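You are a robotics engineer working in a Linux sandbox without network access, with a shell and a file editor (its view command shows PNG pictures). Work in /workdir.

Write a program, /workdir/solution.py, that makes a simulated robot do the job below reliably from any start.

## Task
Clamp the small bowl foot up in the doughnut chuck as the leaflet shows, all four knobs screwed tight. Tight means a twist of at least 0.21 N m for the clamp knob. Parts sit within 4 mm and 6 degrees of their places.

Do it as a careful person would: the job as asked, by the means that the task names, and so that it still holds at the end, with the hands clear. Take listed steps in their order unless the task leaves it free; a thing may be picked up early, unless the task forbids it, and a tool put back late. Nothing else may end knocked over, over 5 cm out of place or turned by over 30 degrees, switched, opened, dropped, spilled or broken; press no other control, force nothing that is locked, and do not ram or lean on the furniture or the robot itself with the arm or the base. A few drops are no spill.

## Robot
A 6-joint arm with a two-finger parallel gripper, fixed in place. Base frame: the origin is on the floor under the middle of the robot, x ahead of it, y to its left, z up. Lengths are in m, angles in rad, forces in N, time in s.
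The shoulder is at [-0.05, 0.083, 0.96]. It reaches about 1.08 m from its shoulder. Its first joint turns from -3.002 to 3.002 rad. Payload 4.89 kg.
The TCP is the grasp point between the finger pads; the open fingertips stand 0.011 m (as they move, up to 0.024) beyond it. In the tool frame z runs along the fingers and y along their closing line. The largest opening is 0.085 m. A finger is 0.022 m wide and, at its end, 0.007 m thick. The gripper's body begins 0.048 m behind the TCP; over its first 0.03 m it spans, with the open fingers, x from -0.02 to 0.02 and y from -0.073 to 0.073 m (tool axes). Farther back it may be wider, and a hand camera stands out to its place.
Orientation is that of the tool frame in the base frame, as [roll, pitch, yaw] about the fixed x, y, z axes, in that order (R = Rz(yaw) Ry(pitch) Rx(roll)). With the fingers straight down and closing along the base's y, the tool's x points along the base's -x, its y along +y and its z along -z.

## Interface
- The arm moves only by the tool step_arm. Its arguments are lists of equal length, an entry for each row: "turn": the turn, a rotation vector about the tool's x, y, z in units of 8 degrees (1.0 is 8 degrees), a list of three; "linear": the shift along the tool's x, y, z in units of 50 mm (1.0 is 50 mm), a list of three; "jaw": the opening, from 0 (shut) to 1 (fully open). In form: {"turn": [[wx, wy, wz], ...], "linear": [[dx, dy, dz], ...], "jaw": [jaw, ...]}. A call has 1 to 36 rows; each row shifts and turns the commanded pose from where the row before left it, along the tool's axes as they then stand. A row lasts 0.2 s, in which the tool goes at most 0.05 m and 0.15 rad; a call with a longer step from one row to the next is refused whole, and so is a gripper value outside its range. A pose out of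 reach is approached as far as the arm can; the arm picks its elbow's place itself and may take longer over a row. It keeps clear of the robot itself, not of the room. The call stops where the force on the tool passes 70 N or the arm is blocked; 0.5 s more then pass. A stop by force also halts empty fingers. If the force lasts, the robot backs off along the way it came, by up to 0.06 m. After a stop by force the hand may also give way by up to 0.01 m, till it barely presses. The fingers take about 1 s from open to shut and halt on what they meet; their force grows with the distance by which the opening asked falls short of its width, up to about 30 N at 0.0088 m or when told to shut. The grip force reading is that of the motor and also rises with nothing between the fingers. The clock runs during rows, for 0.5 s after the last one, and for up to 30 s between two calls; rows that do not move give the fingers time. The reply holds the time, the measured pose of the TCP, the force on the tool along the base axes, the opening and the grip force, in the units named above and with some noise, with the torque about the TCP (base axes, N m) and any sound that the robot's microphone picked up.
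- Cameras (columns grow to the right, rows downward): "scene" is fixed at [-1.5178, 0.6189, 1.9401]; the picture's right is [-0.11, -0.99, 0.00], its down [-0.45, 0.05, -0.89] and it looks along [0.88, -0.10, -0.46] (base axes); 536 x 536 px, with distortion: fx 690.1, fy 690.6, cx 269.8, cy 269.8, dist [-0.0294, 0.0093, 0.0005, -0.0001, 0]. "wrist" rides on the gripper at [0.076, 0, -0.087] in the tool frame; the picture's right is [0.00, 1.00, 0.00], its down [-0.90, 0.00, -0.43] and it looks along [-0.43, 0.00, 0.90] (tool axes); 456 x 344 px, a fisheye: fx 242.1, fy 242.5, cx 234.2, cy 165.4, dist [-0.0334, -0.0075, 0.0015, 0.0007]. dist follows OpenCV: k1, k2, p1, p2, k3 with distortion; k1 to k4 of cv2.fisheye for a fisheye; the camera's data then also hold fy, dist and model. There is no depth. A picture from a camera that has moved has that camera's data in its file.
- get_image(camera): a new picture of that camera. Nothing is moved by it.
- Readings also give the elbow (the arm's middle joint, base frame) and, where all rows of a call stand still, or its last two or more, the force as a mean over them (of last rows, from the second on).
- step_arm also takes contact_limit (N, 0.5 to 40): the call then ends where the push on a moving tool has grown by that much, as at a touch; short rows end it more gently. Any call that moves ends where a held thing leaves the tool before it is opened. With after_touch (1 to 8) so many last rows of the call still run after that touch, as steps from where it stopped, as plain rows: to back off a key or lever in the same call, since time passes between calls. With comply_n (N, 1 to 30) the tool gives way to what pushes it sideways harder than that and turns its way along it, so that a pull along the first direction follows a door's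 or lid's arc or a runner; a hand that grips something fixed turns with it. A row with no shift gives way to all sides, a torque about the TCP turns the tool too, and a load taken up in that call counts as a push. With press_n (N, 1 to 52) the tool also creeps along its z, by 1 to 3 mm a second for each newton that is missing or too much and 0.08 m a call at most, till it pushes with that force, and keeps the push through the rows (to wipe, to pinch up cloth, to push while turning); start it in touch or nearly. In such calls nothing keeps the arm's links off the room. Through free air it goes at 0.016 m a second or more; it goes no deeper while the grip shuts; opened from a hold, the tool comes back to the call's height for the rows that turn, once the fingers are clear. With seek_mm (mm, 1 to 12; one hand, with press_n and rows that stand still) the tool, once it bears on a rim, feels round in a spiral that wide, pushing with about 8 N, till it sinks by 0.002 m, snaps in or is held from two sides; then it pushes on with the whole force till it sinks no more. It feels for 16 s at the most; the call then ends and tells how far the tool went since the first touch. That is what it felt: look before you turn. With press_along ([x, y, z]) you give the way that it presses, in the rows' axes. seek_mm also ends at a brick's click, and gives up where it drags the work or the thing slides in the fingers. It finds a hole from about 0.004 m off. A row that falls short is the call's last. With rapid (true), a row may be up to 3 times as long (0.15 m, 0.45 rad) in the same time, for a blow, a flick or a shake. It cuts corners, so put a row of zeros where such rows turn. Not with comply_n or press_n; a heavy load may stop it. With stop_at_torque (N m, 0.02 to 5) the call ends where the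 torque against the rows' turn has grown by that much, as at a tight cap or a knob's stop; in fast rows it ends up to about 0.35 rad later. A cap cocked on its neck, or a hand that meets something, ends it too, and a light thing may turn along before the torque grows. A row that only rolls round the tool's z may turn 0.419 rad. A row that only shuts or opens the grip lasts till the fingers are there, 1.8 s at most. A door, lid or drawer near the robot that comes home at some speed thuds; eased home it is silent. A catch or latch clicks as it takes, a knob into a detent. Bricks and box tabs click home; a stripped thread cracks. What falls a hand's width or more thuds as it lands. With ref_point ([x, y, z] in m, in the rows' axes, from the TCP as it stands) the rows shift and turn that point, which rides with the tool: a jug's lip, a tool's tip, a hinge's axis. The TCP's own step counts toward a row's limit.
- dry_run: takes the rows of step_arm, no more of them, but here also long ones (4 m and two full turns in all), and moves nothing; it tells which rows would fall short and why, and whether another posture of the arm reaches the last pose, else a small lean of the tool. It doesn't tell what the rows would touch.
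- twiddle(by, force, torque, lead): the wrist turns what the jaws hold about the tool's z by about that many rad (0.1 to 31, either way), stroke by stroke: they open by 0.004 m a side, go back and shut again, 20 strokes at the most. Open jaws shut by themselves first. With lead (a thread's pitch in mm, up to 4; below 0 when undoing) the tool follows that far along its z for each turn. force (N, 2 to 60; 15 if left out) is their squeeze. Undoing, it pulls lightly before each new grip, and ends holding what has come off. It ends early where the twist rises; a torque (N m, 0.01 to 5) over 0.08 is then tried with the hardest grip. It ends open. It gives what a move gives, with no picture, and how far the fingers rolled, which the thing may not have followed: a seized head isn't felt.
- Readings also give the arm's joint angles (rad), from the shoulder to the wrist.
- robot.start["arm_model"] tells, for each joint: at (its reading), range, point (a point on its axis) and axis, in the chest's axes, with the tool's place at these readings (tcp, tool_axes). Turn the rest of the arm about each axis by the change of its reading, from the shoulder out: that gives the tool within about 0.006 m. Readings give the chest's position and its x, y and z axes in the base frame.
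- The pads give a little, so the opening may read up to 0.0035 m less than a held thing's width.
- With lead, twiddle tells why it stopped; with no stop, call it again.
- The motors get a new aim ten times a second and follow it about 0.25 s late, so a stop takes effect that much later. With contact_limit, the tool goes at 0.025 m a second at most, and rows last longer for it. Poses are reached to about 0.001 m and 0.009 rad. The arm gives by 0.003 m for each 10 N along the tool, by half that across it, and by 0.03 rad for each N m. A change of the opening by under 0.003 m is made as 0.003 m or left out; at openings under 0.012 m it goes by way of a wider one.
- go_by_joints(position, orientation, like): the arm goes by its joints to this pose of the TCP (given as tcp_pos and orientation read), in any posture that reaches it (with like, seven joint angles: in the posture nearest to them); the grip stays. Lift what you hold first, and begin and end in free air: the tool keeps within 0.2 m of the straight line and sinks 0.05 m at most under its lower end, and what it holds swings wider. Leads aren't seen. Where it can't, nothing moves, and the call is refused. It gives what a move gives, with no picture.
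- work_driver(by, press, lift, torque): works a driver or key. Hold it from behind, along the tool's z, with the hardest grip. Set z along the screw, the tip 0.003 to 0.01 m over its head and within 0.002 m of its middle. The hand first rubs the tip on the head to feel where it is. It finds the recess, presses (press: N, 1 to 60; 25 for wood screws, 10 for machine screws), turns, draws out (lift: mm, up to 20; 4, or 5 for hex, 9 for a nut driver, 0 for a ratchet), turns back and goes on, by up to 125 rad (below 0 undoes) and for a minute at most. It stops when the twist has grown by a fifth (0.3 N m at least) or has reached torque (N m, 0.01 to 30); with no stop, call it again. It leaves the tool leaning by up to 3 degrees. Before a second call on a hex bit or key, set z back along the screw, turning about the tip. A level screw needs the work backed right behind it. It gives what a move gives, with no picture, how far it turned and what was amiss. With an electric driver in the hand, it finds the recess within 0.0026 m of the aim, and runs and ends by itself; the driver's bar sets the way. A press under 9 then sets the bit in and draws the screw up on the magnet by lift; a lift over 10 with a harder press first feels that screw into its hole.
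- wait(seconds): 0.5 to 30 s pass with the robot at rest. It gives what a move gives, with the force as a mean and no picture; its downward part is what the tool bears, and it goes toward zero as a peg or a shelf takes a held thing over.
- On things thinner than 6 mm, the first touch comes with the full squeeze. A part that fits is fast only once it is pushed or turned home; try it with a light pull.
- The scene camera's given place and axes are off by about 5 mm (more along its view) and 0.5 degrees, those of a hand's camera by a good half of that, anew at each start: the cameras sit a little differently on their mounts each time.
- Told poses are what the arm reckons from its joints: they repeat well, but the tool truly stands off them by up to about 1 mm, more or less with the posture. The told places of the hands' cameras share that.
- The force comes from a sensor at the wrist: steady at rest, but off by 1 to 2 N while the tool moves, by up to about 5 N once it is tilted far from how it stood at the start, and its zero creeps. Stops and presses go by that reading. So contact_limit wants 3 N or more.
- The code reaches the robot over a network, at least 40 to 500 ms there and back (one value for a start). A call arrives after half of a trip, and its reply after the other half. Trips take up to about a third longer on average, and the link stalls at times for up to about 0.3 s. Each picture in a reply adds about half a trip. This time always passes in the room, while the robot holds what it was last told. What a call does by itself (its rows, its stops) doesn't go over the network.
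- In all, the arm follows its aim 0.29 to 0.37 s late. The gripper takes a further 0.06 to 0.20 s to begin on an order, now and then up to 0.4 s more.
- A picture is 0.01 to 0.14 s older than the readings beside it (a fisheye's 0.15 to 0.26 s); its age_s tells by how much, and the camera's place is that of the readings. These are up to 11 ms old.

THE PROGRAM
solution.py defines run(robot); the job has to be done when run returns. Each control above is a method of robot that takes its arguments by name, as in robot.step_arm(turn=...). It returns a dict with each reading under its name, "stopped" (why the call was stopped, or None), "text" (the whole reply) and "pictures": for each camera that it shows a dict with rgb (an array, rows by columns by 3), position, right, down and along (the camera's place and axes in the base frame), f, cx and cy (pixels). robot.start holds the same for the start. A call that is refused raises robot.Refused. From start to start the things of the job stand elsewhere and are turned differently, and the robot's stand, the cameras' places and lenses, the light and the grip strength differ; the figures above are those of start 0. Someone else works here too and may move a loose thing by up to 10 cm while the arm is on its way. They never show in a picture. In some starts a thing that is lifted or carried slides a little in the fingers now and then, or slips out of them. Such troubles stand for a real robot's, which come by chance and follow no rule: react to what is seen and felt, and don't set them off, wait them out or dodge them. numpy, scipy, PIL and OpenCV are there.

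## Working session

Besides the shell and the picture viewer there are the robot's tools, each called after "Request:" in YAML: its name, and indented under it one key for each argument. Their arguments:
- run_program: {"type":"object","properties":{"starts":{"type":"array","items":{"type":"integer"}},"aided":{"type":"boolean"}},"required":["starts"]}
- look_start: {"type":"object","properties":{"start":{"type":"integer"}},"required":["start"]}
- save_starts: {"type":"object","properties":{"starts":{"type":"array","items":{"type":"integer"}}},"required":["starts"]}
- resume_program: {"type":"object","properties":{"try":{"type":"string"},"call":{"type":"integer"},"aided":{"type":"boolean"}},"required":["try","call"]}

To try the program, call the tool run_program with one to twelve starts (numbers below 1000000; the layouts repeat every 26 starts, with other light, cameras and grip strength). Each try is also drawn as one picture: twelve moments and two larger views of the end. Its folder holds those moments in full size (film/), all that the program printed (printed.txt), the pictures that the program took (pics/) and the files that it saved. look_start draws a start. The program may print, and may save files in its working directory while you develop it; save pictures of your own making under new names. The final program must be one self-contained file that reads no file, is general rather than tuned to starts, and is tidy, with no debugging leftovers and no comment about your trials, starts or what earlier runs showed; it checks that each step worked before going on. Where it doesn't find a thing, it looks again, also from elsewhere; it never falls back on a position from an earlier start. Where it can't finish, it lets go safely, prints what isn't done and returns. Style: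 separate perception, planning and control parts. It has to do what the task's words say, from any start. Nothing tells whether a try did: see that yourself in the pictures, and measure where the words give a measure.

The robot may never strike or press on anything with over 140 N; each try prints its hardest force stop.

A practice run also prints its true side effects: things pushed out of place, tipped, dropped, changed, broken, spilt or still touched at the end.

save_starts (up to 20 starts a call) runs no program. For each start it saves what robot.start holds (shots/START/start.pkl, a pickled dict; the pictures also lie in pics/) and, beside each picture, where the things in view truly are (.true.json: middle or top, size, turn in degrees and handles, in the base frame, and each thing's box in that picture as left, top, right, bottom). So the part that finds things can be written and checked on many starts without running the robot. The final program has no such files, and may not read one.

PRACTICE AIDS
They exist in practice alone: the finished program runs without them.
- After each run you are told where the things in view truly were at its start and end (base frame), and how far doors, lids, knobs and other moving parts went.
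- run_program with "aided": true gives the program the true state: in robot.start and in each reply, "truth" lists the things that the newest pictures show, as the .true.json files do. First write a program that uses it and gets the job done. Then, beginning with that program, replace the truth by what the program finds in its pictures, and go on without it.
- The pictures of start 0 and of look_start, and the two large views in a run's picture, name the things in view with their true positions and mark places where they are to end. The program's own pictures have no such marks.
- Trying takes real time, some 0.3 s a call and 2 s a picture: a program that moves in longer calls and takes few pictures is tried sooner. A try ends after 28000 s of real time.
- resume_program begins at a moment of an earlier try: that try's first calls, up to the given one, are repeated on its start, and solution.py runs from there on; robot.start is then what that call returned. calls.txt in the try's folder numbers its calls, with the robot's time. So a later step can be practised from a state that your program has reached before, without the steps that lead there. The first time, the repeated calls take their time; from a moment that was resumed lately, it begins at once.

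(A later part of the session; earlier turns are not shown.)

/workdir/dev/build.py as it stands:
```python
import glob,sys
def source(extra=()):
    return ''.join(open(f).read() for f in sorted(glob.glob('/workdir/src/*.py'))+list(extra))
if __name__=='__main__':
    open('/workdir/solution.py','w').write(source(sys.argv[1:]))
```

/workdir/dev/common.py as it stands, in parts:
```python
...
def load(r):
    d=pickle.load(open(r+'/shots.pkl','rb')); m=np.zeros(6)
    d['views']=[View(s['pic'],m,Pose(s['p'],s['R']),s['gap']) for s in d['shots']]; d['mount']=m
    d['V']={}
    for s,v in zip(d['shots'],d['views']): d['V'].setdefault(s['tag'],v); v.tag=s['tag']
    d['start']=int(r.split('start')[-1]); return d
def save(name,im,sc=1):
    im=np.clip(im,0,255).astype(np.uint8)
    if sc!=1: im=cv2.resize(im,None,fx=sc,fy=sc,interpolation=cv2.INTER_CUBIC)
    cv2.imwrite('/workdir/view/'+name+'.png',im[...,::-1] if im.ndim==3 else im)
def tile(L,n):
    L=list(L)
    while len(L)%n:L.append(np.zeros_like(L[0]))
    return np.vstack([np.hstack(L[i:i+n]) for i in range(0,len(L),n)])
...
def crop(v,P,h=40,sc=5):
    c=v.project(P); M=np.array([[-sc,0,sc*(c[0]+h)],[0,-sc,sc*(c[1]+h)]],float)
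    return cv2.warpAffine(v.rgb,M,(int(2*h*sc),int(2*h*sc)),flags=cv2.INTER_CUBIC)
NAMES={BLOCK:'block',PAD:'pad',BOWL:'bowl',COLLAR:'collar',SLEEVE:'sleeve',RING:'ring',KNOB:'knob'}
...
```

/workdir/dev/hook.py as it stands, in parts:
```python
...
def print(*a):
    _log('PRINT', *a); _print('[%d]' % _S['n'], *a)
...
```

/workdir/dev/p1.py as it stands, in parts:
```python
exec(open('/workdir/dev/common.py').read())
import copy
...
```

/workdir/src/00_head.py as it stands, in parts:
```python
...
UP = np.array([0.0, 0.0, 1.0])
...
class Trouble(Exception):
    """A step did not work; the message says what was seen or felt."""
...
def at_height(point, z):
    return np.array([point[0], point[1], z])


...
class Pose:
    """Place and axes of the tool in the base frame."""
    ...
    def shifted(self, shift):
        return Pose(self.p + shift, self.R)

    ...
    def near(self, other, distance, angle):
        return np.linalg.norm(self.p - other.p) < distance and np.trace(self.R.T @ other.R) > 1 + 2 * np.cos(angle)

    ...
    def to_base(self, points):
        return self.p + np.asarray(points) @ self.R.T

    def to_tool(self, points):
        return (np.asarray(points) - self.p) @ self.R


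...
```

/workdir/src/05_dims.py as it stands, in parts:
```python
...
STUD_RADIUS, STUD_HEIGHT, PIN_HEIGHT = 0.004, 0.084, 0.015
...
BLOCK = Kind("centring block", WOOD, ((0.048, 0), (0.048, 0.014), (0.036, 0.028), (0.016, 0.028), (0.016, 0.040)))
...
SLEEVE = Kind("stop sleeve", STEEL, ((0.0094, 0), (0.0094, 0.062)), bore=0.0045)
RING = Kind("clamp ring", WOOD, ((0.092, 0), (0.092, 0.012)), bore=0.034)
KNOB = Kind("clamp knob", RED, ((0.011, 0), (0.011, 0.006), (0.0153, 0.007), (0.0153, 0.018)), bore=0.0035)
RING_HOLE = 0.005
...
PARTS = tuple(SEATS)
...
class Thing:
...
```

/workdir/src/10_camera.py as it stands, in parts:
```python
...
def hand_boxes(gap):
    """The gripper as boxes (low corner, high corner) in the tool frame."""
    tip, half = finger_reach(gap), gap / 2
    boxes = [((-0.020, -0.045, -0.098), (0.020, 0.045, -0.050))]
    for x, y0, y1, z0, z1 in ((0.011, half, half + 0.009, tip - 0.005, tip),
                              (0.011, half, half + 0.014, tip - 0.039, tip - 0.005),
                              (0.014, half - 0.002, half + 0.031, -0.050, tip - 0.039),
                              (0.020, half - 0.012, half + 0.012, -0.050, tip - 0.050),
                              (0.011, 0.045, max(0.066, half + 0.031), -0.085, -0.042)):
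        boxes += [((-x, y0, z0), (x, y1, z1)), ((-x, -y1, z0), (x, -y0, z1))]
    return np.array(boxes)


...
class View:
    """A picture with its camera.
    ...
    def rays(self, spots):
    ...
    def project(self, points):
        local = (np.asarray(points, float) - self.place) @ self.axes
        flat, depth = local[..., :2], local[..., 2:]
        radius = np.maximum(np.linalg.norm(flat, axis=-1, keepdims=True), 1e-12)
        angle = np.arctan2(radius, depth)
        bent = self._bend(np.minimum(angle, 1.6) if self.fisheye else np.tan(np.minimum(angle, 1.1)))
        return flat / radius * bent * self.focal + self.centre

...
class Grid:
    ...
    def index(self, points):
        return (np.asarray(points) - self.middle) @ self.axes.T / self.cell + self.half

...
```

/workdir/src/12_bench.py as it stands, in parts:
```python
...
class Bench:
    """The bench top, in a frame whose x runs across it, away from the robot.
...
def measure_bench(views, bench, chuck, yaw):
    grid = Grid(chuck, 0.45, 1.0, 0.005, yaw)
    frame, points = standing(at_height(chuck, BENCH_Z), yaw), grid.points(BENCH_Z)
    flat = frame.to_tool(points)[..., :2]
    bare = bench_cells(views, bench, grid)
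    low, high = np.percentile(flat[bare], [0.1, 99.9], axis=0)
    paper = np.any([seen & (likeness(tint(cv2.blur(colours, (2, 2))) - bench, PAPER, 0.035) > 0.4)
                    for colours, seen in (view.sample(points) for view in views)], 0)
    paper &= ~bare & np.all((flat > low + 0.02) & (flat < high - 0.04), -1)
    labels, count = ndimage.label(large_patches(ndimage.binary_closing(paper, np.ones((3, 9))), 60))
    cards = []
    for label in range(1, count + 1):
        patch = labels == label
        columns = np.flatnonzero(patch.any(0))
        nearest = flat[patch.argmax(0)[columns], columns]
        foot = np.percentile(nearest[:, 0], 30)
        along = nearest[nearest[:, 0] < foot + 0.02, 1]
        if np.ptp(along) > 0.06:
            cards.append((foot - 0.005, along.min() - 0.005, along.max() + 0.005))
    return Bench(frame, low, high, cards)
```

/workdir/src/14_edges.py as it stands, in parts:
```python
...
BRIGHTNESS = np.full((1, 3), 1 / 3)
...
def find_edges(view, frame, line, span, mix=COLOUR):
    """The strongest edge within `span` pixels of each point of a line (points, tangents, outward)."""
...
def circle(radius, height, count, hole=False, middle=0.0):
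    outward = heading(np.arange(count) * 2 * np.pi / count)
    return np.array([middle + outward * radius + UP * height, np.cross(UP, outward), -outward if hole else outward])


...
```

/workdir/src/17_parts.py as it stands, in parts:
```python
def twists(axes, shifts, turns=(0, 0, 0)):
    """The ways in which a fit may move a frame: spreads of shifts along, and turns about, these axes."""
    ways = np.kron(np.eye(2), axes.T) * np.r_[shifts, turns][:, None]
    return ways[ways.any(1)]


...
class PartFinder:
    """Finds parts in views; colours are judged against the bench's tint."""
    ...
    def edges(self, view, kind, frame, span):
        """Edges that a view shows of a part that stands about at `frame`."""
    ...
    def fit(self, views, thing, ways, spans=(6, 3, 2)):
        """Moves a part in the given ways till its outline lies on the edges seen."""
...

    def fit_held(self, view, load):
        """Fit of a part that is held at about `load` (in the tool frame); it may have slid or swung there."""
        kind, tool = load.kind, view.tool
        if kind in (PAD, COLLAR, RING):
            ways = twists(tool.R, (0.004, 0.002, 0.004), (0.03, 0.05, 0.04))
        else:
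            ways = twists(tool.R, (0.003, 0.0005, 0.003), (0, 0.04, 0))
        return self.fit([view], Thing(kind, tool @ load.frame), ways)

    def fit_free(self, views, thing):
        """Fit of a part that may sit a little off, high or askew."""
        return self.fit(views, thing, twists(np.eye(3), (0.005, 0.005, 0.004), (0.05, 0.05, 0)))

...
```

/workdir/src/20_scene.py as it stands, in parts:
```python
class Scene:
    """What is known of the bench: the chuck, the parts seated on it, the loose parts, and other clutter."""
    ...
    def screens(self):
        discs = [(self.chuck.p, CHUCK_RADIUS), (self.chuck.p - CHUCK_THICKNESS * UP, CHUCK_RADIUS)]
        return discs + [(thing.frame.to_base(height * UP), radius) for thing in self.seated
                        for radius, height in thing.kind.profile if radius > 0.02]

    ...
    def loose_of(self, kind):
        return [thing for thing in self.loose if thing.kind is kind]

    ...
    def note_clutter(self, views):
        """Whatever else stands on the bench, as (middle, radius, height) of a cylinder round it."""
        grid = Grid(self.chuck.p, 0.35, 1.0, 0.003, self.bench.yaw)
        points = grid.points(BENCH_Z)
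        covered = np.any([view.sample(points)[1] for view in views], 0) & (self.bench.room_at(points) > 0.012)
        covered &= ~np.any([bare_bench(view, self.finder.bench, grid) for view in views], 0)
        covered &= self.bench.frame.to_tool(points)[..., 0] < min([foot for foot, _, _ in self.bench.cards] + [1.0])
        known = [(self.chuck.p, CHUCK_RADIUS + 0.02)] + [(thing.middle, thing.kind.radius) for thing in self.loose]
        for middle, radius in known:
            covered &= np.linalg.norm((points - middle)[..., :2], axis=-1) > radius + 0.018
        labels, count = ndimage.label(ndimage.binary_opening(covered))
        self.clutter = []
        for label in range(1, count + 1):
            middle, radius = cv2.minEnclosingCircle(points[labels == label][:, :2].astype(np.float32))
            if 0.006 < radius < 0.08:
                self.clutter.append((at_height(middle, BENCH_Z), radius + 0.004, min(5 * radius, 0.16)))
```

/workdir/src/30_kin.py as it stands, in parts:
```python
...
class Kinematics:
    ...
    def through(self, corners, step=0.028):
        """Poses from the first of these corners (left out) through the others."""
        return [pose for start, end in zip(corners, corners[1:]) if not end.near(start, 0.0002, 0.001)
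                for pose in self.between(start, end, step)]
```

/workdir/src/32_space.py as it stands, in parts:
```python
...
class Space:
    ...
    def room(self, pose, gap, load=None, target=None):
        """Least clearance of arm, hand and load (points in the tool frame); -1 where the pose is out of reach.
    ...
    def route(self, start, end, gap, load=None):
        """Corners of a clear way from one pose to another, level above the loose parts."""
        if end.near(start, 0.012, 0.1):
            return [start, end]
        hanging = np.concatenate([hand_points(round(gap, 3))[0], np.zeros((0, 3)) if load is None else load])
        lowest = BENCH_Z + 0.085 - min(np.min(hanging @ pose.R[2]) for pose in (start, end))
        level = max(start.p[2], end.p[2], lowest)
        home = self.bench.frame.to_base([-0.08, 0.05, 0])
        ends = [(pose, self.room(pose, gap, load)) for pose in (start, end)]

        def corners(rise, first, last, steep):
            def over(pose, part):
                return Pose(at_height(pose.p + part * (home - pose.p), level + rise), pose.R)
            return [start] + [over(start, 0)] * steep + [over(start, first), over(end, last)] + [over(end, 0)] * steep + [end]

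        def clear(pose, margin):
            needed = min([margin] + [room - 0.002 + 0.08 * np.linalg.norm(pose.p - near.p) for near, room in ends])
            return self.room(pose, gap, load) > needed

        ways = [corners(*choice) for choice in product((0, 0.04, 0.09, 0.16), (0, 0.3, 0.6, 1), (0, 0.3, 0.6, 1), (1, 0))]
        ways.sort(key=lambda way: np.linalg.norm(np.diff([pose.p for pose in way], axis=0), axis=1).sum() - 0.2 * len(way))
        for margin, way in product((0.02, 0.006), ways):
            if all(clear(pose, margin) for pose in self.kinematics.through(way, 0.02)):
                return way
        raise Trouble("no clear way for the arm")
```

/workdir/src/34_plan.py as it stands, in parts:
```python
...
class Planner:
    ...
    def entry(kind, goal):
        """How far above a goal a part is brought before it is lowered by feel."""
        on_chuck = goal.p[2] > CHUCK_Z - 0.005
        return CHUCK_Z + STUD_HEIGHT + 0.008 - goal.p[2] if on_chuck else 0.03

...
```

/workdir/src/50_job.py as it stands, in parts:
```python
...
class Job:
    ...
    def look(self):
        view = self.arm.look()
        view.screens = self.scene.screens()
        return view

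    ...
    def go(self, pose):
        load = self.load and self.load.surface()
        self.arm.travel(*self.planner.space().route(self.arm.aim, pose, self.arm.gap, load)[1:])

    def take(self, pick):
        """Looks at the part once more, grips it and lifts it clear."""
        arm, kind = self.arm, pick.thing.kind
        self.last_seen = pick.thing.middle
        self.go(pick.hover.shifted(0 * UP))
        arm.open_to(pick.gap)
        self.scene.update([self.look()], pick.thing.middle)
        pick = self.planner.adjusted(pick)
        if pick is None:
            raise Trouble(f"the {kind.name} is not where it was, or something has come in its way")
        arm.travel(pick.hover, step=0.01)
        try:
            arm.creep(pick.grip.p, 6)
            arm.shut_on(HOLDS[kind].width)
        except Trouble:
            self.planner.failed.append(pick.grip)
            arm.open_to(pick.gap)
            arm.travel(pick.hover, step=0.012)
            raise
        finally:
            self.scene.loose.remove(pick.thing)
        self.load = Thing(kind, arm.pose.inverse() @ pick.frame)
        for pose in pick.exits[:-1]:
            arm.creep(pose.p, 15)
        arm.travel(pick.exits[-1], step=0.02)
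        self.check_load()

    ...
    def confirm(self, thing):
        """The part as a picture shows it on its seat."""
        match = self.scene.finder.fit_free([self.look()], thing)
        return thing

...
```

View /workdir/view/a.png

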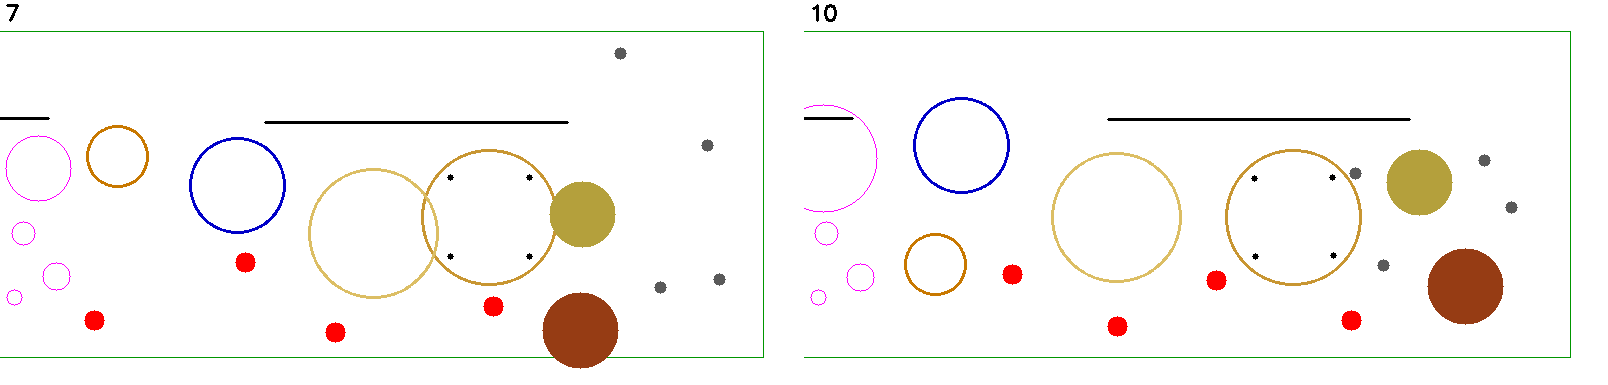

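```bash
cd /workdir; export OMP_NUM_THREADS=1 OPENBLAS_NUM_THREADS=1
python3 - <<'EOF'
p='/workdir/src/32_space.py'; s=open(p).read()
old=s[s.index("        home = self.bench.frame.to_base([-0.08"):]
new='''        ends = [(pose, self.room(pose, gap, load)) for pose in (start, end)]

        def over(pose, rise, pull=(0, 0)):
            """Above a pose, drawn by these parts of the way toward the front of the chuck (across, along)."""
            place = self.bench.frame.to_tool(pose.p)
            place[:2] += np.multiply(pull, [-0.08, 0.05] - place[:2])
            return Pose(at_height(self.bench.frame.to_base(place), level + rise), pose.R)

        def clear(pose, margin):
            needed = min([margin] + [room - 0.002 + 4 * margin * np.linalg.norm(pose.p - near.p) for near, room in ends])
            return self.room(pose, gap, load) > needed

        pulls = ((0, 0), (0.3, 0.3), (0.6, 0), (0.6, 0.6), (1, 1))
        ways = [[start, *[over(start, rise)] * steep, over(start, rise, first),
                 over(end, rise, last), *[over(end, rise)] * steep, end]
                for rise, first, last, steep in product((0, 0.04, 0.09, 0.16), pulls, pulls, (1, 0))]
        ways.sort(key=lambda way: np.linalg.norm(np.diff([pose.p for pose in way], axis=0), axis=1).sum() - 0.2 * len(way))
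        for margin, way in product((0.02, 0.006, 0.001), ways):
            if all(clear(pose, margin) for pose in self.kinematics.through(way, 0.02)):
                return way
        raise Trouble("no clear way for the arm")
'''
s=s.replace(old,new); open(p,'w').write(s)
p='/workdir/src/20_scene.py'; s=open(p).read()
s=s.replace("self.bench.cards] + [1.0])","self.bench.cards] + [1.0]) - 0.012")
open(p,'w').write(s)
EOF
rm dev/scenes.pkl; python3 dev/p1.py 7 10 18 | cut -c1-170 | tail -29
cat >> dev/common.py <<'EOF'
def loadrun(r):
    d=pickle.load(open(glob.glob('/workdir/runs/'+r+'*')[0]+'/shots.pkl','rb')); c=d['scene']; B=c['bench']
    th=lambda t:t and Thing(PARTS[t[0]],Pose(t[1],t[2]))
    d['finder']=PartFinder(c['green'])
    def scene(i):
        s=d['shots'][i]; S=Scene(d['finder'],Bench(Pose(B[0],B[1]),*B[2:]),Pose(*c['chuck'])); S.clutter=c['clutter']
        S.seated=[th(t) for t in s['seated'] or []]; S.loose=[th(t) for t in s['loose'] or []]; return S
    def view(i):
        s=d['shots'][i]; pic=dict(s['pic']); pic['rgb']=cv2.imdecode(pic['rgb'],1)
        v=View(pic,d['mount'],Pose(s['p'],s['R']),s['gap']); v.screens=scene(i).screens(); v.tag=s['tag']; v.load=th(s['load']); v.truth=s['truth']; return v
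    d['view']=view; d['sc']=scene; return d
def overlay(v,P,found,h=60,sc=4,frame=None):
    im=np.ascontiguousarray(np.clip(crop(v,P,h,sc)*1.3,0,255).astype(np.uint8)); c=v.project(P)
    for e in found:
        for q in e.spots: cv2.circle(im,tuple(int(x) for x in sc*(c+h-q)),1,(0,255,0),-1)
        if frame is not None and len(e.points):
            for q in v.project(frame.to_base(e.points)): cv2.circle(im,tuple(int(x) for x in sc*(c+h-q)),1,(255,255,0),-1)
    return im
EOF
cat > dev/t12.py <<'EOF'
exec(open('/workdir/dev/common.py').read())
d=loadrun(sys.argv[1]); L=[]
for i in map(int,sys.argv[2:]):
    v=d['view'](i); t=v.load; f=v.tool@t.frame; h=max(45,int(t.kind.radius*1900)) if t.kind is not SLEEVE else 70
    L.append(cv2.resize(overlay(v,Thing(t.kind,f).middle,d['finder'].edges(v,t.kind,f,3),h,200/h,f),(400,400)))
save('a',tile(L,4))
EOF
python3 dev/t12.py 018 11 49 29 30 33 34 41 42 13 14 21 22 17 18 25 26
```

```text
26 [[0.14, -0.17, 0.26], [0.15, 0.63, 0.96]] [(-0.11, 0.68, 0.012), (-0.08, 0.62, 0.021), (-0.02, 0.67, 0.018), (0.07, 0.64, 0.047)]
27 [[0.14, -0.17, 0.26], [0.14, 0.63, 0.96]] [(-0.18, -0.28, 0.021), (-0.12, 0.68, 0.012), (-0.09, 0.62, 0.02), (-0.03, 0.67, 0.018), (0.07, 0.65, 0.047)]
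28 [[0.14, -0.2, 0.23], [0.15, 0.63, 0.96]] [(-0.11, 0.68, 0.012), (-0.08, 0.62, 0.02), (-0.02, 0.67, 0.017), (0.08, 0.65, 0.047)]
29 [[0.14, -0.17, 0.26], [0.15, 0.64, 0.96]] [(-0.12, 0.68, 0.012), (-0.08, 0.62, 0.02), (-0.02, 0.67, 0.017), (0.07, 0.65, 0.047)]
30 [[0.14, -0.17, 0.26], [0.14, 0.63, 0.96]] [(-0.12, 0.68, 0.012), (-0.08, 0.62, 0.02), (-0.02, 0.67, 0.018), (0.07, 0.65, 0.049)]
31 [[0.14, -0.16, 0.27], [0.15, 0.63, 0.96]] [(-0.08, 0.62, 0.021), (-0.02, 0.67, 0.017), (0.07, 0.65, 0.047)]
32 [[0.14, -0.17, 0.26], [0.15, 0.63, 0.96]] [(-0.11, 0.68, 0.012), (-0.08, 0.62, 0.021), (-0.02, 0.67, 0.018), (0.08, 0.65, 0.048)]
33 [[0.14, -0.11, 0.32], [0.14, 0.63, 0.96]] [(-0.12, 0.68, 0.012), (-0.09, 0.62, 0.021), (-0.02, 0.67, 0.018), (0.07, 0.65, 0.048)]
34 [[0.14, 0.63, 0.96], [0.14, -0.17, 0.26]] [(-0.12, 0.68, 0.012), (-0.09, 0.62, 0.02), (-0.03, 0.67, 0.018), (0.07, 0.67, 0.072)]
t9 [[0.14, -0.17, 0.26], [0.14, 0.63, 0.97]] [(-0.12, 0.68, 0.012), (-0.09, 0.62, 0.02), (-0.03, 0.67, 0.018), (0.07, 0.65, 0.049)]
36 [[0.08, -0.07, 0.02], [0.14, -0.16, 0.26], [0.14, 0.63, 0.96]] [(-0.12, 0.68, 0.012), (-0.09, 0.62, 0.02), (-0.02, 0.67, 0.018), (0.06, 0.66, 0.055)]
37 [[0.14, -0.17, 0.26], [0.15, 0.63, 0.96]] [(-0.11, 0.68, 0.012), (-0.08, 0.62, 0.019), (-0.02, 0.67, 0.017), (0.07, 0.65, 0.048)]
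38 [[0.14, -0.17, 0.27], [0.14, 0.63, 0.96]] [(-0.12, 0.68, 0.011), (-0.09, 0.62, 0.02), (-0.03, 0.67, 0.017), (0.07, 0.65, 0.049)]
39 [[0.14, -0.1, 0.33], [0.15, 0.63, 0.96]] [(-0.08, 0.62, 0.019), (-0.02, 0.67, 0.017), (0.07, 0.65, 0.048), (0.13, -0.07, 0.01)]
40 [[0.15, -0.18, 0.26], [0.14, 0.63, 0.96]] [(-0.12, 0.68, 0.01), (-0.09, 0.62, 0.02), (-0.03, 0.67, 0.018), (0.07, 0.65, 0.049)]
41 [[0.14, -0.17, 0.26], [0.15, 0.63, 0.96]] [(-0.18, -0.36, 0.012), (-0.18, -0.14, 0.015), (-0.08, 0.62, 0.02), (-0.02, 0.67, 0.018), (0.09, 0.67, 0.074)]
16 [[0.14, -0.19, 0.25], [0.14, 0.63, 0.96]] [(-0.12, 0.68, 0.012), (-0.08, 0.62, 0.02), (-0.02, 0.67, 0.018), (0.07, 0.65, 0.048), (0.12, -0.06, 0.019)]
43 [[0.14, -0.18, 0.26], [0.14, 0.64, 0.96]] [(-0.11, 0.68, 0.012), (-0.08, 0.62, 0.021), (-0.02, 0.67, 0.018), (0.08, 0.67, 0.074)]
44 [[0.14, 0.64, 0.96], [0.14, -0.16, 0.26]] [(-0.12, 0.68, 0.012), (-0.09, 0.62, 0.02), (-0.03, 0.67, 0.018), (0.06, 0.65, 0.047)]
45 [[0.14, -0.17, 0.26], [0.14, 0.63, 0.96]] [(-0.09, 0.62, 0.021), (-0.03, 0.67, 0.017), (0.07, 0.65, 0.048)]
46 [[0.14, -0.17, 0.26], [0.15, 0.63, 0.96]] [(-0.12, 0.68, 0.012), (-0.09, 0.62, 0.018), (-0.02, 0.67, 0.017), (0.07, 0.65, 0.047)]
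47 [[0.14, -0.17, 0.26], [0.14, 0.64, 0.96]] [(-0.12, 0.68, 0.012), (-0.09, 0.62, 0.019), (-0.02, 0.67, 0.017), (0.07, 0.65, 0.047), (0.08, -0.36, 0.033), (0.11, -0.33, 0
48 [[0.14, -0.16, 0.28], [0.15, 0.63, 0.96]] [(-0.18, -0.15, 0.015), (-0.08, 0.62, 0.019), (-0.02, 0.67, 0.017), (0.07, 0.65, 0.047)]
49 [[0.14, -0.13, 0.3], [0.14, 0.63, 0.96]] [(-0.11, 0.68, 0.012), (-0.08, 0.62, 0.019), (-0.02, 0.67, 0.018), (0.07, 0.65, 0.048)]
50 [[0.15, -0.18, 0.26], [0.15, 0.63, 0.96]] [(-0.11, 0.68, 0.012), (-0.08, 0.62, 0.019), (-0.02, 0.67, 0.017), (0.07, 0.65, 0.048)]
51 [[0.14, -0.2, 0.26], [0.14, 0.63, 0.96]] [(-0.12, 0.68, 0.012), (-0.08, 0.62, 0.02), (-0.02, 0.67, 0.018), (0.07, 0.65, 0.048)]
7 10s early knob>0 block0/s20 sleeve12 sleeve12 sleeve12 ring0/s40
10 20s early knob>0 STUCK pad [[0.103, 0.475]] sleeve12 sleeve24 sleeve0!
18 14s sleeve12 sleeve12/s20! ring0/s40
```

View /workdir/view/a.png

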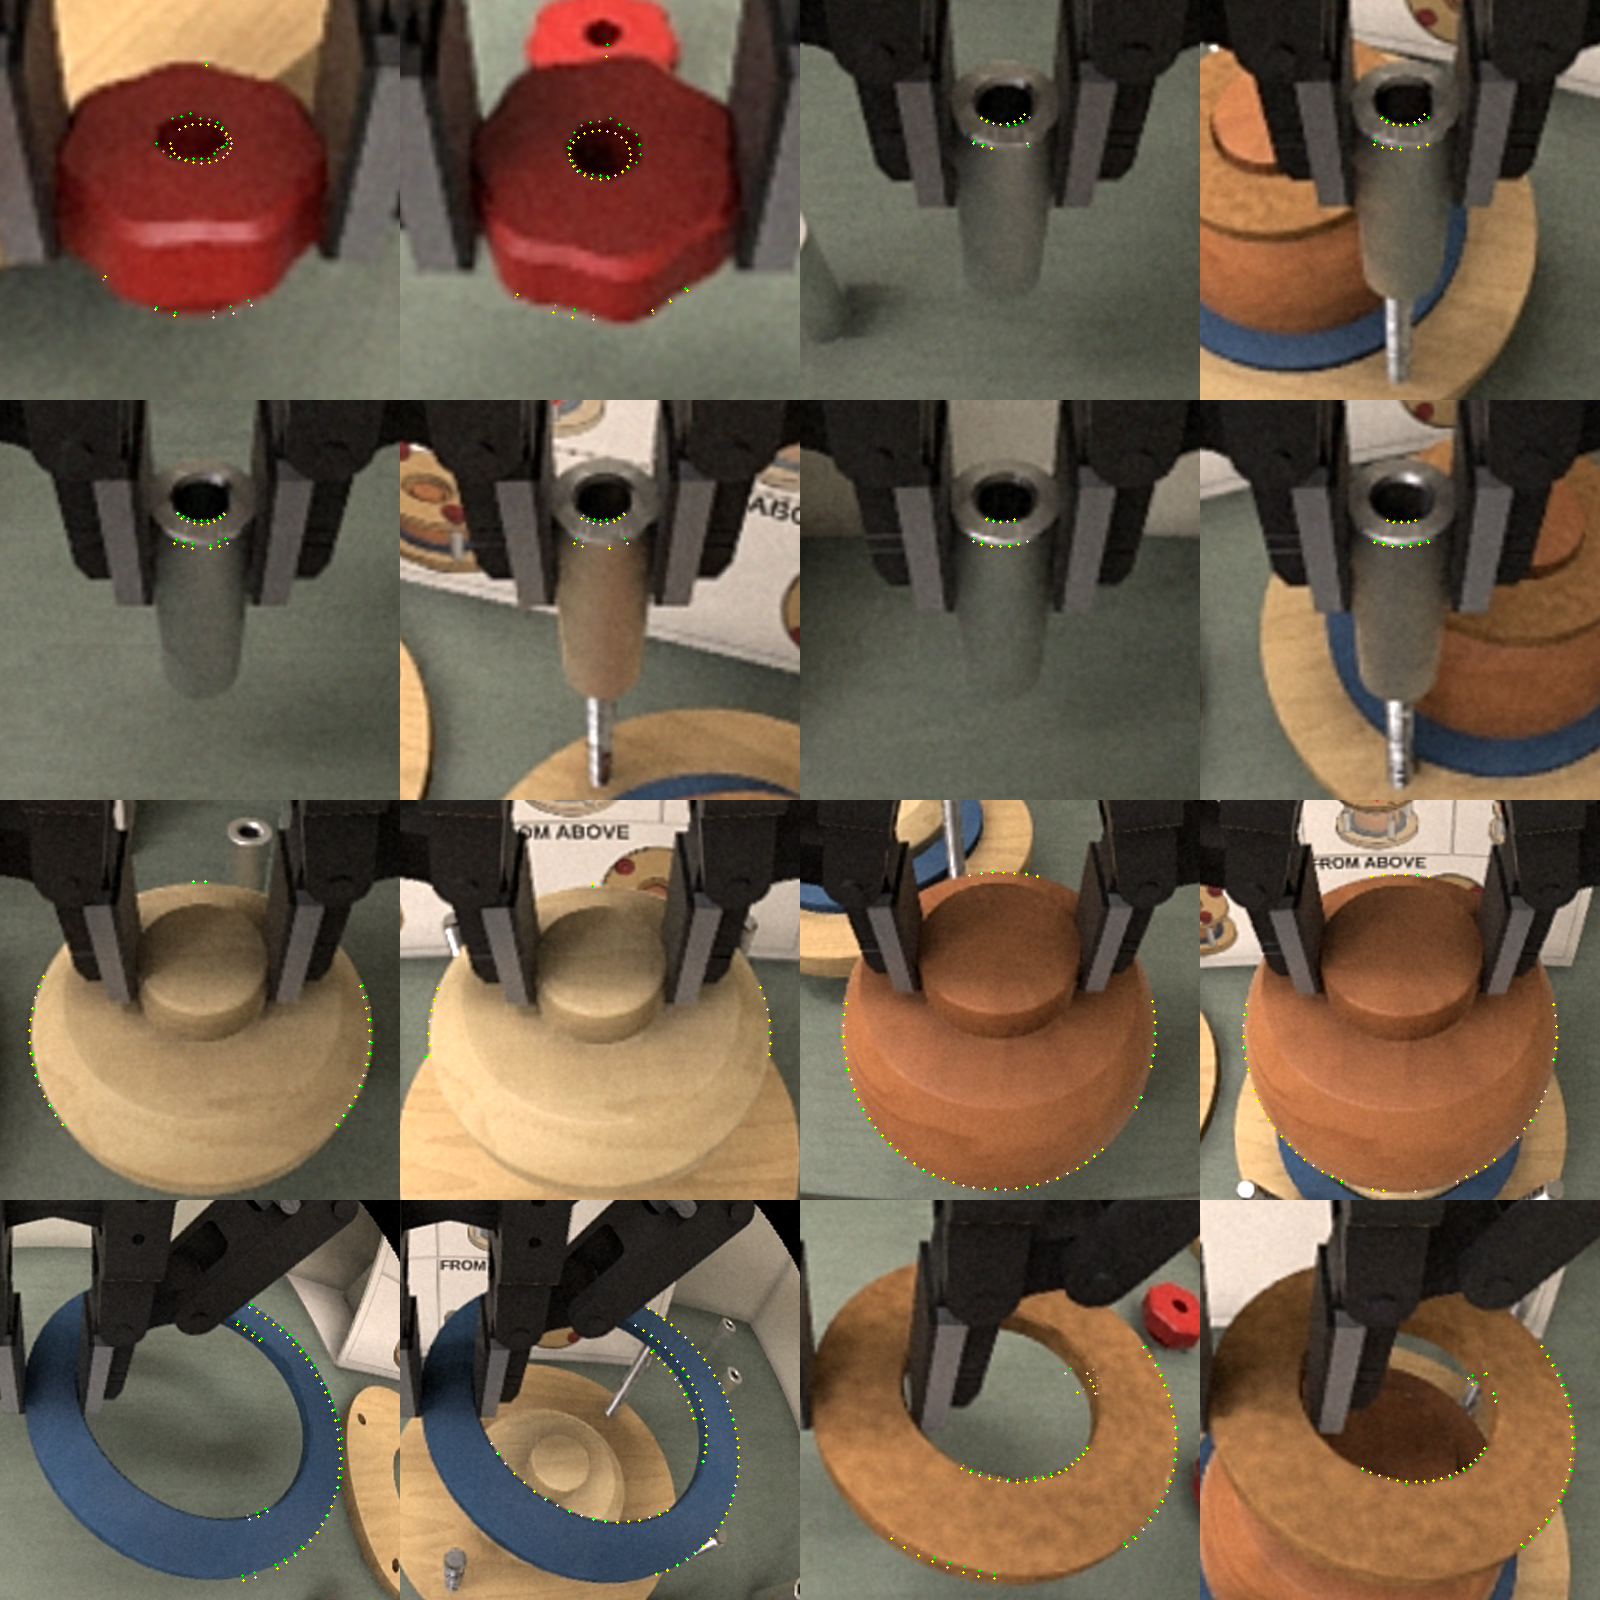

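```bash
cd /workdir; export OMP_NUM_THREADS=1 OPENBLAS_NUM_THREADS=1
python3 - <<'EOF'
p='/workdir/src/10_camera.py'; s=open(p).read()
s=s.replace("(0.020, half - 0.012, half + 0.012, -0.050, tip - 0.050)","(0.020, max(half - 0.012, 0.009), half + 0.012, -0.050, tip - 0.050)")
open(p,'w').write(s)
p='/workdir/src/12_bench.py'; s=open(p).read()
s=s.replace("if np.ptp(along) > 0.06:","if np.ptp(along) > 0.12:")
open(p,'w').write(s)
p='/workdir/src/17_parts.py'; s=open(p).read()
old=s[s.index("    def fit_held("):s.index("    def fit_free(")]
new='''    def fit_held(self, view, load):
        """Fit of a part held at about `load` (in the tool frame), by the simplest slide or swing that explains it."""
        kind, frame, axes = load.kind, view.tool @ load.frame, view.tool.R
        sink, shift = twists(np.eye(3), (0, 0, 0.005)), twists(axes, (0.004, 0.002, 0.004))
        swing = twists(axes, (0.004, 0.002, 0.004), (0.03, 0.05, 0.04))
        models = {SLEEVE: [sink], KNOB: [sink], RING: [swing]}.get(kind, [sink, shift, swing])
        matches = [self.fit([view], Thing(kind, frame.shifted(-UP * sag)), ways)
                   for ways in models for sag in (0, 0.006, 0.012)]
        most = max(match.hits for match in matches)
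        return next(match for match in matches if match.hits >= 0.85 * most)

'''
s=s.replace(old,new); open(p,'w').write(s)
EOF
cat > dev/t13.py <<'EOF'
exec(open('/workdir/dev/common.py').read())
d=loadrun('018')
for i in (8,10,11,48,49):
    v=d['view'](i)
    if v.load: f=v.tool@v.load.frame
    else:
        f=min(d['sc'](i).loose_of(KNOB),key=lambda t:np.linalg.norm(t.middle-v.tool.p)).frame
    e=find_edges(v,f,circle(.004,.018,24,hole=True),4,BRIGHTNESS)
    r=v.rays(e.spots); P=v.place+r*((f.p[2]+.018-v.place[2])/r[:,2])[:,None]
    s=least_squares(lambda q:np.linalg.norm(P[:,:2]-q[:2],axis=1)-q[2],[*f.p[:2],.004],loss='soft_l1',f_scale=.0002).x
    print(i,len(P),(s[:2]-f.p[:2])*1000,s[2]*1000)
for i,s in enumerate(d['shots']):
    if s['load']:
        v=d['view'](i); m=d['finder'].fit_held(v,v.load); T=min([t for t in v.truth if NAMES[v.load.kind] in t['name']],key=lambda t:np.linalg.norm(m.thing.middle-t['centre']))
        print(i,v.load.kind.name,np.round((v.tool.to_tool(m.thing.middle)-v.load.middle)*1000,1),m.hits,'%.2f'%m.share,'tilt %.1f'%np.degrees(m.thing.tilt),T['tilt'],np.round((m.thing.middle-T['centre'])*1000,1))
EOF
python3 dev/t13.py; sed -i 's/(0.0153, 0.018)), bore=0.0035)/(0.0153, 0.018)), bore=0.0042)/' src/05_dims.py;  python3 dev/t13.py | grep knob
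```

```text
8 24 [ 1.6526 -0.0507] 3.966308193228918
10 24 [0.5047 0.1912] 4.036003059864769
11 24 [1.4081 0.8045] 4.059868630509568
48 24 [-0.3462  0.253 ] 3.9961774416543605
49 24 [1.0424 0.3192] 4.066509973291653
11 clamp knob [-0.1  0.  -0.6] 23 0.57 tilt 0.0 0 [ 0.7 -0.5  0.9]
13 centring block [ 0.2 -0.4 -0.2] 36 1.00 tilt 0.1 0 [-0.1  0.6  0.2]
14 centring block [0.  0.  0.4] 18 0.50 tilt 0.1 2 [0.1 0.9 0.1]
17 rim pad [-1.8 -1.5 -0.7] 67 0.71 tilt 0.1 0 [ 0.6 -0.1  1. ]
18 rim pad [-0.  0. -0.] 65 0.69 tilt 0.2 0 [ 0.5 -0.1 -0.6]
21 bowl [ 0.1  0.5 -0.6] 54 0.90 tilt 0.0 0 [-0.3  0.5  0.6]
22 bowl [-0.  0. -0.] 48 0.79 tilt 0.1 2 [0.3 0.3 0.9]
25 cork collar [-1.  -0.5 -0. ] 56 0.81 tilt 0.0 0 [0.2 0.1 0.1]
26 cork collar [ 0.6 -0.  -0.8] 42 0.72 tilt 0.3 2 [ 1.3 -0.2 -0.8]
29 stop sleeve [ 0.  -0.  -0.1] 13 0.36 tilt 0.0 0 [-0.2  1.3  0.3]
30 stop sleeve [ 0.  -0.  -0.6] 11 0.31 tilt 0.1 0 [-0.5  1.2  0. ]
33 stop sleeve [-0.  -0.  -0.9] 20 0.57 tilt 0.0 0 [-0.4 -0.3  0.6]
34 stop sleeve [-0.   0.  -1.5] 10 0.28 tilt 0.2 0 [-0.5  0.2  1.4]
37 stop sleeve [-0.  -0.  -1.5] 23 0.64 tilt 0.0 0 [-0.1  0.7  0.8]
38 stop sleeve [ 0.   0.  -1.2] 17 0.47 tilt 0.2 1 [-0.3  1.   0.6]
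41 stop sleeve [ 0.   0.  -0.6] 16 0.44 tilt 0.0 1 [0.5 0.5 0.5]
42 stop sleeve [ 0.   0.  -0.2] 18 0.53 tilt 0.2 1 [ 0.5  0.4 -0.5]
45 clamp ring [-0.2  0.2 -0.1] 95 0.68 tilt 0.1 0 [0.2 0.8 0.8]
46 clamp ring [-0.6 -0.2  5.6] 116 0.77 tilt 0.9 1 [1.1 0.5 0.6]
49 clamp knob [ 0.   0.  -1.1] 24 0.57 tilt 0.1 0 [-0.1  0.4  0.6]
11 clamp knob [-0.1  0.  -0.5] 21 0.53 tilt 0.0 0 [ 0.7 -0.5  0.8]
49 clamp knob [ 0.   0.  -1.1] 25 0.60 tilt 0.1 0 [-0.1  0.4  0.6]
```

```bash
cd /workdir; export OMP_NUM_THREADS=1 OPENBLAS_NUM_THREADS=1
sed -i 's/(0.0153, 0.018)), bore=0.0042)/(0.0153, 0.018)), bore=0.004)/' src/05_dims.py
python3 - <<'EOF'
p='/workdir/src/17_parts.py'; s=open(p).read()
s=s.replace("sink, shift = twists(np.eye(3), (0, 0, 0.005)), twists(axes, (0.004, 0.002, 0.004))\n        swing = twists(axes, (0.004, 0.002, 0.004), (0.03, 0.05, 0.04))",
"sink = np.concatenate([twists(np.eye(3), (0, 0, 0.005)), twists(axes, (0, 0.001, 0))])\n        shift, swing = (twists(axes, (0.004, 0.002, 0.004), turns) for turns in ((0, 0, 0), (0.03, 0.05, 0.04)))")
s=s.replace("return self.fit(views, thing, twists(np.eye(3), (0.005, 0.005, 0.004), (0.05, 0.05, 0)))","""tilts = (0.05, 0.05, 0) if thing.kind.bore > 0.01 else (0, 0, 0)
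        return self.fit(views, thing, twists(np.eye(3), (0.005, 0.005, 0.004), tilts))""")
open(p,'w').write(s)
p='/workdir/src/34_plan.py'; s=open(p).read()
s=s.replace("CHUCK_Z + STUD_HEIGHT + 0.008 - goal.p[2]","CHUCK_Z + STUD_HEIGHT + 0.015 - goal.p[2]")
open(p,'w').write(s)
p='/workdir/src/50_job.py'; s=open(p).read()
s=s.replace("self.go(pick.hover.shifted(0 * UP))","self.go(pick.hover)")
s=s.replace('''        match = self.scene.finder.fit_free([self.look()], thing)
''','''        if thing.kind not in (BLOCK, SLEEVE):
            match = self.scene.finder.fit_free([self.look()], thing)
''')
open(p,'w').write(s)
EOF
rm dev/scenes.pkl; python3 dev/p1.py 10 | cut -c1-170 | grep -E "^(36|10) "; python3 dev/t13.py | grep -E "sleeve|knob"; python3 dev/build.py dev/hook.py
```

```text
36 [[0.14, -0.16, 0.26], [0.14, 0.63, 0.96]] [(-0.12, 0.68, 0.012), (-0.09, 0.62, 0.02), (-0.02, 0.67, 0.018), (0.08, 0.67, 0.078)]
10 19s early knob>0 pad>35! sleeve12 sleeve24
11 clamp knob [-0.2  1.1 -0.8] 32 0.78 tilt 0.0 0 [1.  0.6 1.1]
29 stop sleeve [-0.  -0.6  0.1] 19 0.53 tilt 0.0 0 [0.3 0.9 0.1]
30 stop sleeve [ 0.  -0.7 -0.3] 20 0.56 tilt 0.1 0 [ 0.   0.9 -0.3]
33 stop sleeve [-0.   0.1 -1. ] 22 0.65 tilt 0.0 0 [-0.5 -0.2  0.7]
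34 stop sleeve [-0.  -0.4 -1. ] 21 0.57 tilt 0.2 0 [-0.1 -0.   0.9]
37 stop sleeve [-0.  -0.5 -1.3] 23 0.68 tilt 0.0 0 [0.2 0.4 0.6]
38 stop sleeve [ 0.  -0.4 -1.1] 20 0.59 tilt 0.2 1 [-0.1  0.7  0.5]
41 stop sleeve [ 0.  -0.4 -0.4] 19 0.56 tilt 0.0 1 [0.8 0.2 0.3]
42 stop sleeve [ 0.  -0.3 -0.1] 17 0.47 tilt 0.2 1 [ 0.7  0.1 -0.6]
49 clamp knob [ 0.  -0.5 -1.1] 31 0.72 tilt 0.1 0 [0.2 0.  0.6]
```

Request:
run_program:
  starts: [52,53,54,55]
  aided: true

```text
start 52: the program ran to its end; ended at 27 s after 14 calls; force stops 0; side effects: none; picture: runs/022_start52/film.png
truly, at the start (base frame, m): centring block middle [0.856, 0.337, 0.76], turned -49.0 degrees; rim pad middle [0.454, 0.782, 0.744], turned 20.0 degrees; small tenoned bowl middle [0.728, 0.265, 0.77], turned -58.0 degrees; cork collar middle [0.357, 0.61, 0.744], turned -126.0 degrees; clamp ring middle [0.569, 0.571, 0.746], turned 41.0 degrees; stop sleeve middle [0.919, 0.242, 0.771], turned -139.0 degrees; stop sleeve middle [0.757, 0.149, 0.771], turned -5.0 degrees; stop sleeve middle [1.031, 0.311, 0.771], turned -166.0 degrees; stop sleeve middle [0.839, 0.163, 0.771], turned -42.0 degrees; clamp knob middle [0.603, 0.301, 0.749], turned -152.0 degrees; clamp knob middle [0.578, 0.387, 0.749], turned 165.0 degrees; clamp knob middle [0.461, 0.482, 0.749], turned 101.0 degrees; clamp knob middle [0.397, 0.513, 0.749], turned -158.0 degrees
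truly, at the end (base frame, m): centring block middle [0.856, 0.337, 0.76], turned -49.0 degrees; rim pad middle [0.454, 0.782, 0.744], turned 20.0 degrees; small tenoned bowl middle [0.728, 0.265, 0.77], turned -58.0 degrees; cork collar middle [0.357, 0.61, 0.744], turned -126.0 degrees; clamp ring middle [0.569, 0.571, 0.746], turned 41.0 degrees; stop sleeve middle [0.919, 0.242, 0.771], turned -139.0 degrees; stop sleeve middle [0.757, 0.149, 0.771], turned -5.0 degrees; stop sleeve middle [1.031, 0.311, 0.771], turned -166.0 degrees; stop sleeve middle [0.839, 0.163, 0.771], turned -42.0 degrees; clamp knob middle [0.603, 0.301, 0.749], turned -152.0 degrees; clamp knob middle [0.578, 0.387, 0.749], turned 165.0 degrees; clamp knob middle [0.461, 0.482, 0.749], turned 101.0 degrees; clamp knob middle [0.397, 0.513, 0.749], turned -158.0 degrees; mill barrel middle [0.285, 0.903, 0.775], turned -45.0 degrees; shaft guide middle [0.197, 0.786, 0.744], turned -45.0 degrees; brass spacer middle [0.204, 0.864, 0.744], turned -45.0 degrees
[14] Trying again: not found: centring block, bowl, stop sleeve.
[14] Trying again: not found: centring block, bowl, stop sleeve.
[14] Trying again: not found: centring block, bowl, stop sleeve.
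[14] Trying again: not found: centring block, bowl, stop sleeve.
[14] Trying again: not found: centring block, bowl, stop sleeve.
[14] Trying again: not found: centring block, bowl, stop sleeve.
[14] Trying again: not found: centring block, bowl, stop sleeve.
[14] Trying again: not found: centring block, bowl, stop sleeve.
[14] Trying again: not found: centring block, bowl, stop sleeve.
[14] Stopped: not found: centring block, bowl, stop sleeve. Not done: centring block, rim pad, bowl, cork collar, stop sleeve, clamp ring, clamp knob.
calls 14 pics 7 cpu 7

start 53: the program ran to its end; ended at 1448 s after 324 calls; force stops 0; side effects: none; picture: runs/022_start53/film.png
truly, at the start (base frame, m): centring block middle [0.818, 0.347, 0.76], turned -128.0 degrees; rim pad middle [0.422, 0.898, 0.744], turned -160.0 degrees; small tenoned bowl middle [0.7, 0.285, 0.77], turned -45.0 degrees; cork collar middle [0.314, 0.729, 0.744], turned -176.0 degrees; clamp ring middle [0.522, 0.631, 0.746], turned -45.0 degrees; stop sleeve middle [0.889, 0.303, 0.771], turned -138.0 degrees; stop sleeve middle [0.709, 0.157, 0.771], turned 24.0 degrees; stop sleeve middle [0.851, 0.234, 0.771], turned -8.0 degrees; stop sleeve middle [0.886, 0.19, 0.771], turned -111.0 degrees; clamp knob middle [0.472, 0.427, 0.749], turned 152.0 degrees; clamp knob middle [0.573, 0.333, 0.749], turned -151.0 degrees; clamp knob middle [0.338, 0.542, 0.749], turned 37.0 degrees; clamp knob middle [0.248, 0.846, 0.749], turned 13.0 degrees; shaft guide middle [0.161, 0.822, 0.744], turned -45.0 degrees; mill spring middle [0.098, 0.843, 0.748], turned -45.0 degrees
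truly, at the end (base frame, m): rim pad middle [0.656, 0.448, 0.8], turned -145.0 degrees; small tenoned bowl middle [0.657, 0.447, 0.834], turned -45.0 degrees; cork collar middle [0.657, 0.447, 0.854], turned -175.0 degrees; clamp ring middle [0.656, 0.447, 0.864], turned -45.0 degrees; stop sleeve middle [0.578, 0.446, 0.827], turned -108.0 degrees; stop sleeve middle [0.657, 0.368, 0.827], turned 39.0 degrees; stop sleeve middle [0.656, 0.525, 0.827], turned 37.0 degrees; clamp knob middle [0.577, 0.447, 0.88], turned 76.0 degrees; clamp knob middle [0.656, 0.368, 0.88], turned 162.0 degrees; clamp knob middle [0.656, 0.526, 0.88], turned -41.0 degrees; clamp knob middle [0.735, 0.447, 0.88], turned -13.0 degrees; doughnut chuck leaflet middle [0.764, 0.625, 0.887], turned -45.0 degrees
[52] Trying again: the fingers shut to 0 mm instead of 19 mm.
[63] Trying again: the fingers shut to 0 mm instead of 19 mm.
[199] Trying again: the part left the fingers.
[324] Done: the bowl is clamped and all four knobs are tight.
calls 324 pics 65 cpu 34

start 54: the program ran to its end; ended at 26 s after 14 calls; force stops 0; side effects: none; picture: runs/022_start54/film.png
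truly, at the start (base frame, m): centring block middle [0.692, 0.331, 0.76], turned -42.0 degrees; rim pad middle [0.252, 0.806, 0.744], turned -51.0 degrees; small tenoned bowl middle [0.545, 0.266, 0.77], turned 160.0 degrees; cork collar middle [0.12, 0.702, 0.744], turned 25.0 degrees; clamp ring middle [0.42, 0.5, 0.746], turned -133.0 degrees; stop sleeve middle [0.66, 0.12, 0.771], turned 128.0 degrees; stop sleeve middle [0.657, 0.21, 0.771], turned 172.0 degrees; stop sleeve middle [0.76, 0.282, 0.771], turned 163.0 degrees; stop sleeve middle [0.62, 0.182, 0.771], turned -173.0 degrees; clamp knob middle [0.247, 0.612, 0.749], turned -161.0 degrees; clamp knob middle [0.395, 0.326, 0.749], turned -104.0 degrees; clamp knob middle [0.315, 0.642, 0.749], turned 86.0 degrees; clamp knob middle [0.337, 0.386, 0.749], turned 123.0 degrees; doughnut chuck leaflet middle [0.678, 0.564, 0.887], turned -45.0 degrees
truly, at the end (base frame, m): centring block middle [0.692, 0.331, 0.76], turned -42.0 degrees; rim pad middle [0.252, 0.806, 0.744], turned -51.0 degrees; small tenoned bowl middle [0.545, 0.266, 0.77], turned 160.0 degrees; cork collar middle [0.12, 0.702, 0.744], turned 25.0 degrees; clamp ring middle [0.42, 0.5, 0.746], turned -133.0 degrees; stop sleeve middle [0.66, 0.12, 0.771], turned 128.0 degrees; stop sleeve middle [0.657, 0.21, 0.771], turned 172.0 degrees; stop sleeve middle [0.76, 0.282, 0.771], turned 163.0 degrees; stop sleeve middle [0.62, 0.182, 0.771], turned -173.0 degrees; clamp knob middle [0.247, 0.612, 0.749], turned -161.0 degrees; clamp knob middle [0.395, 0.326, 0.749], turned -104.0 degrees; clamp knob middle [0.315, 0.642, 0.749], turned 86.0 degrees; clamp knob middle [0.337, 0.386, 0.749], turned 123.0 degrees; mill barrel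 middle [0.144, 0.903, 0.775], turned -45.0 degrees; shaft guide middle [0.055, 0.786, 0.744], turned -45.0 degrees; brass spacer middle [0.062, 0.864, 0.744], turned -45.0 degrees
[14] Trying again: not found: centring block, bowl, stop sleeve.
[14] Trying again: not found: centring block, bowl, stop sleeve.
[14] Trying again: not found: centring block, bowl, stop sleeve.
[14] Trying again: not found: centring block, bowl, stop sleeve.
[14] Trying again: not found: centring block, bowl, stop sleeve.
[14] Trying again: not found: centring block, bowl, stop sleeve.
[14] Trying again: not found: centring block, bowl, stop sleeve.
[14] Trying again: not found: centring block, bowl, stop sleeve.
[14] Trying again: not found: centring block, bowl, stop sleeve.
[14] Stopped: not found: centring block, bowl, stop sleeve. Not done: centring block, rim pad, bowl, cork collar, stop sleeve, clamp ring, clamp knob.
calls 14 pics 7 cpu 7

start 55: the program ran to its end; ended at 1311 s after 270 calls; force stops 0; side effects: none; picture: runs/022_start55/film.png
truly, at the start (base frame, m): centring block middle [0.727, 0.332, 0.76], turned -48.0 degrees; rim pad middle [0.343, 0.801, 0.744], turned -88.0 degrees; small tenoned bowl middle [0.659, 0.195, 0.77], turned -44.0 degrees; cork collar middle [0.131, 0.639, 0.744], turned 146.0 degrees; clamp ring middle [0.424, 0.554, 0.746], turned -56.0 degrees; stop sleeve middle [0.847, 0.236, 0.771], turned -14.0 degrees; stop sleeve middle [0.741, 0.092, 0.771], turned -82.0 degrees; stop sleeve middle [0.601, 0.294, 0.771], turned -96.0 degrees; stop sleeve middle [0.647, 0.466, 0.771], turned -58.0 degrees; clamp knob middle [0.507, 0.261, 0.749], turned 65.0 degrees; clamp knob middle [0.28, 0.616, 0.749], turned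 132.0 degrees; clamp knob middle [0.165, 0.778, 0.749], turned 175.0 degrees; clamp knob middle [0.24, 0.665, 0.749], turned -48.0 degrees
truly, at the end (base frame, m): rim pad middle [0.551, 0.412, 0.8], turned -84.0 degrees; small tenoned bowl middle [0.55, 0.411, 0.834], turned -44.0 degrees; cork collar middle [0.55, 0.412, 0.854], turned 147.0 degrees; clamp ring middle [0.551, 0.411, 0.864], turned -45.0 degrees; stop sleeve middle [0.55, 0.332, 0.827], turned 46.0 degrees; stop sleeve middle [0.471, 0.412, 0.827], turned -156.0 degrees; stop sleeve middle [0.551, 0.49, 0.827], turned -28.0 degrees; clamp knob middle [0.629, 0.412, 0.88], turned 30.0 degrees; clamp knob middle [0.55, 0.491, 0.88], turned 74.0 degrees; clamp knob middle [0.55, 0.333, 0.88], turned 97.0 degrees; clamp knob middle [0.471, 0.412, 0.88], turned -128.0 degrees; doughnut chuck leaflet middle [0.658, 0.59, 0.887], turned -45.0 degrees
[270] Done: the bowl is clamped and all four knobs are tight.
calls 270 pics 56 cpu 27
```

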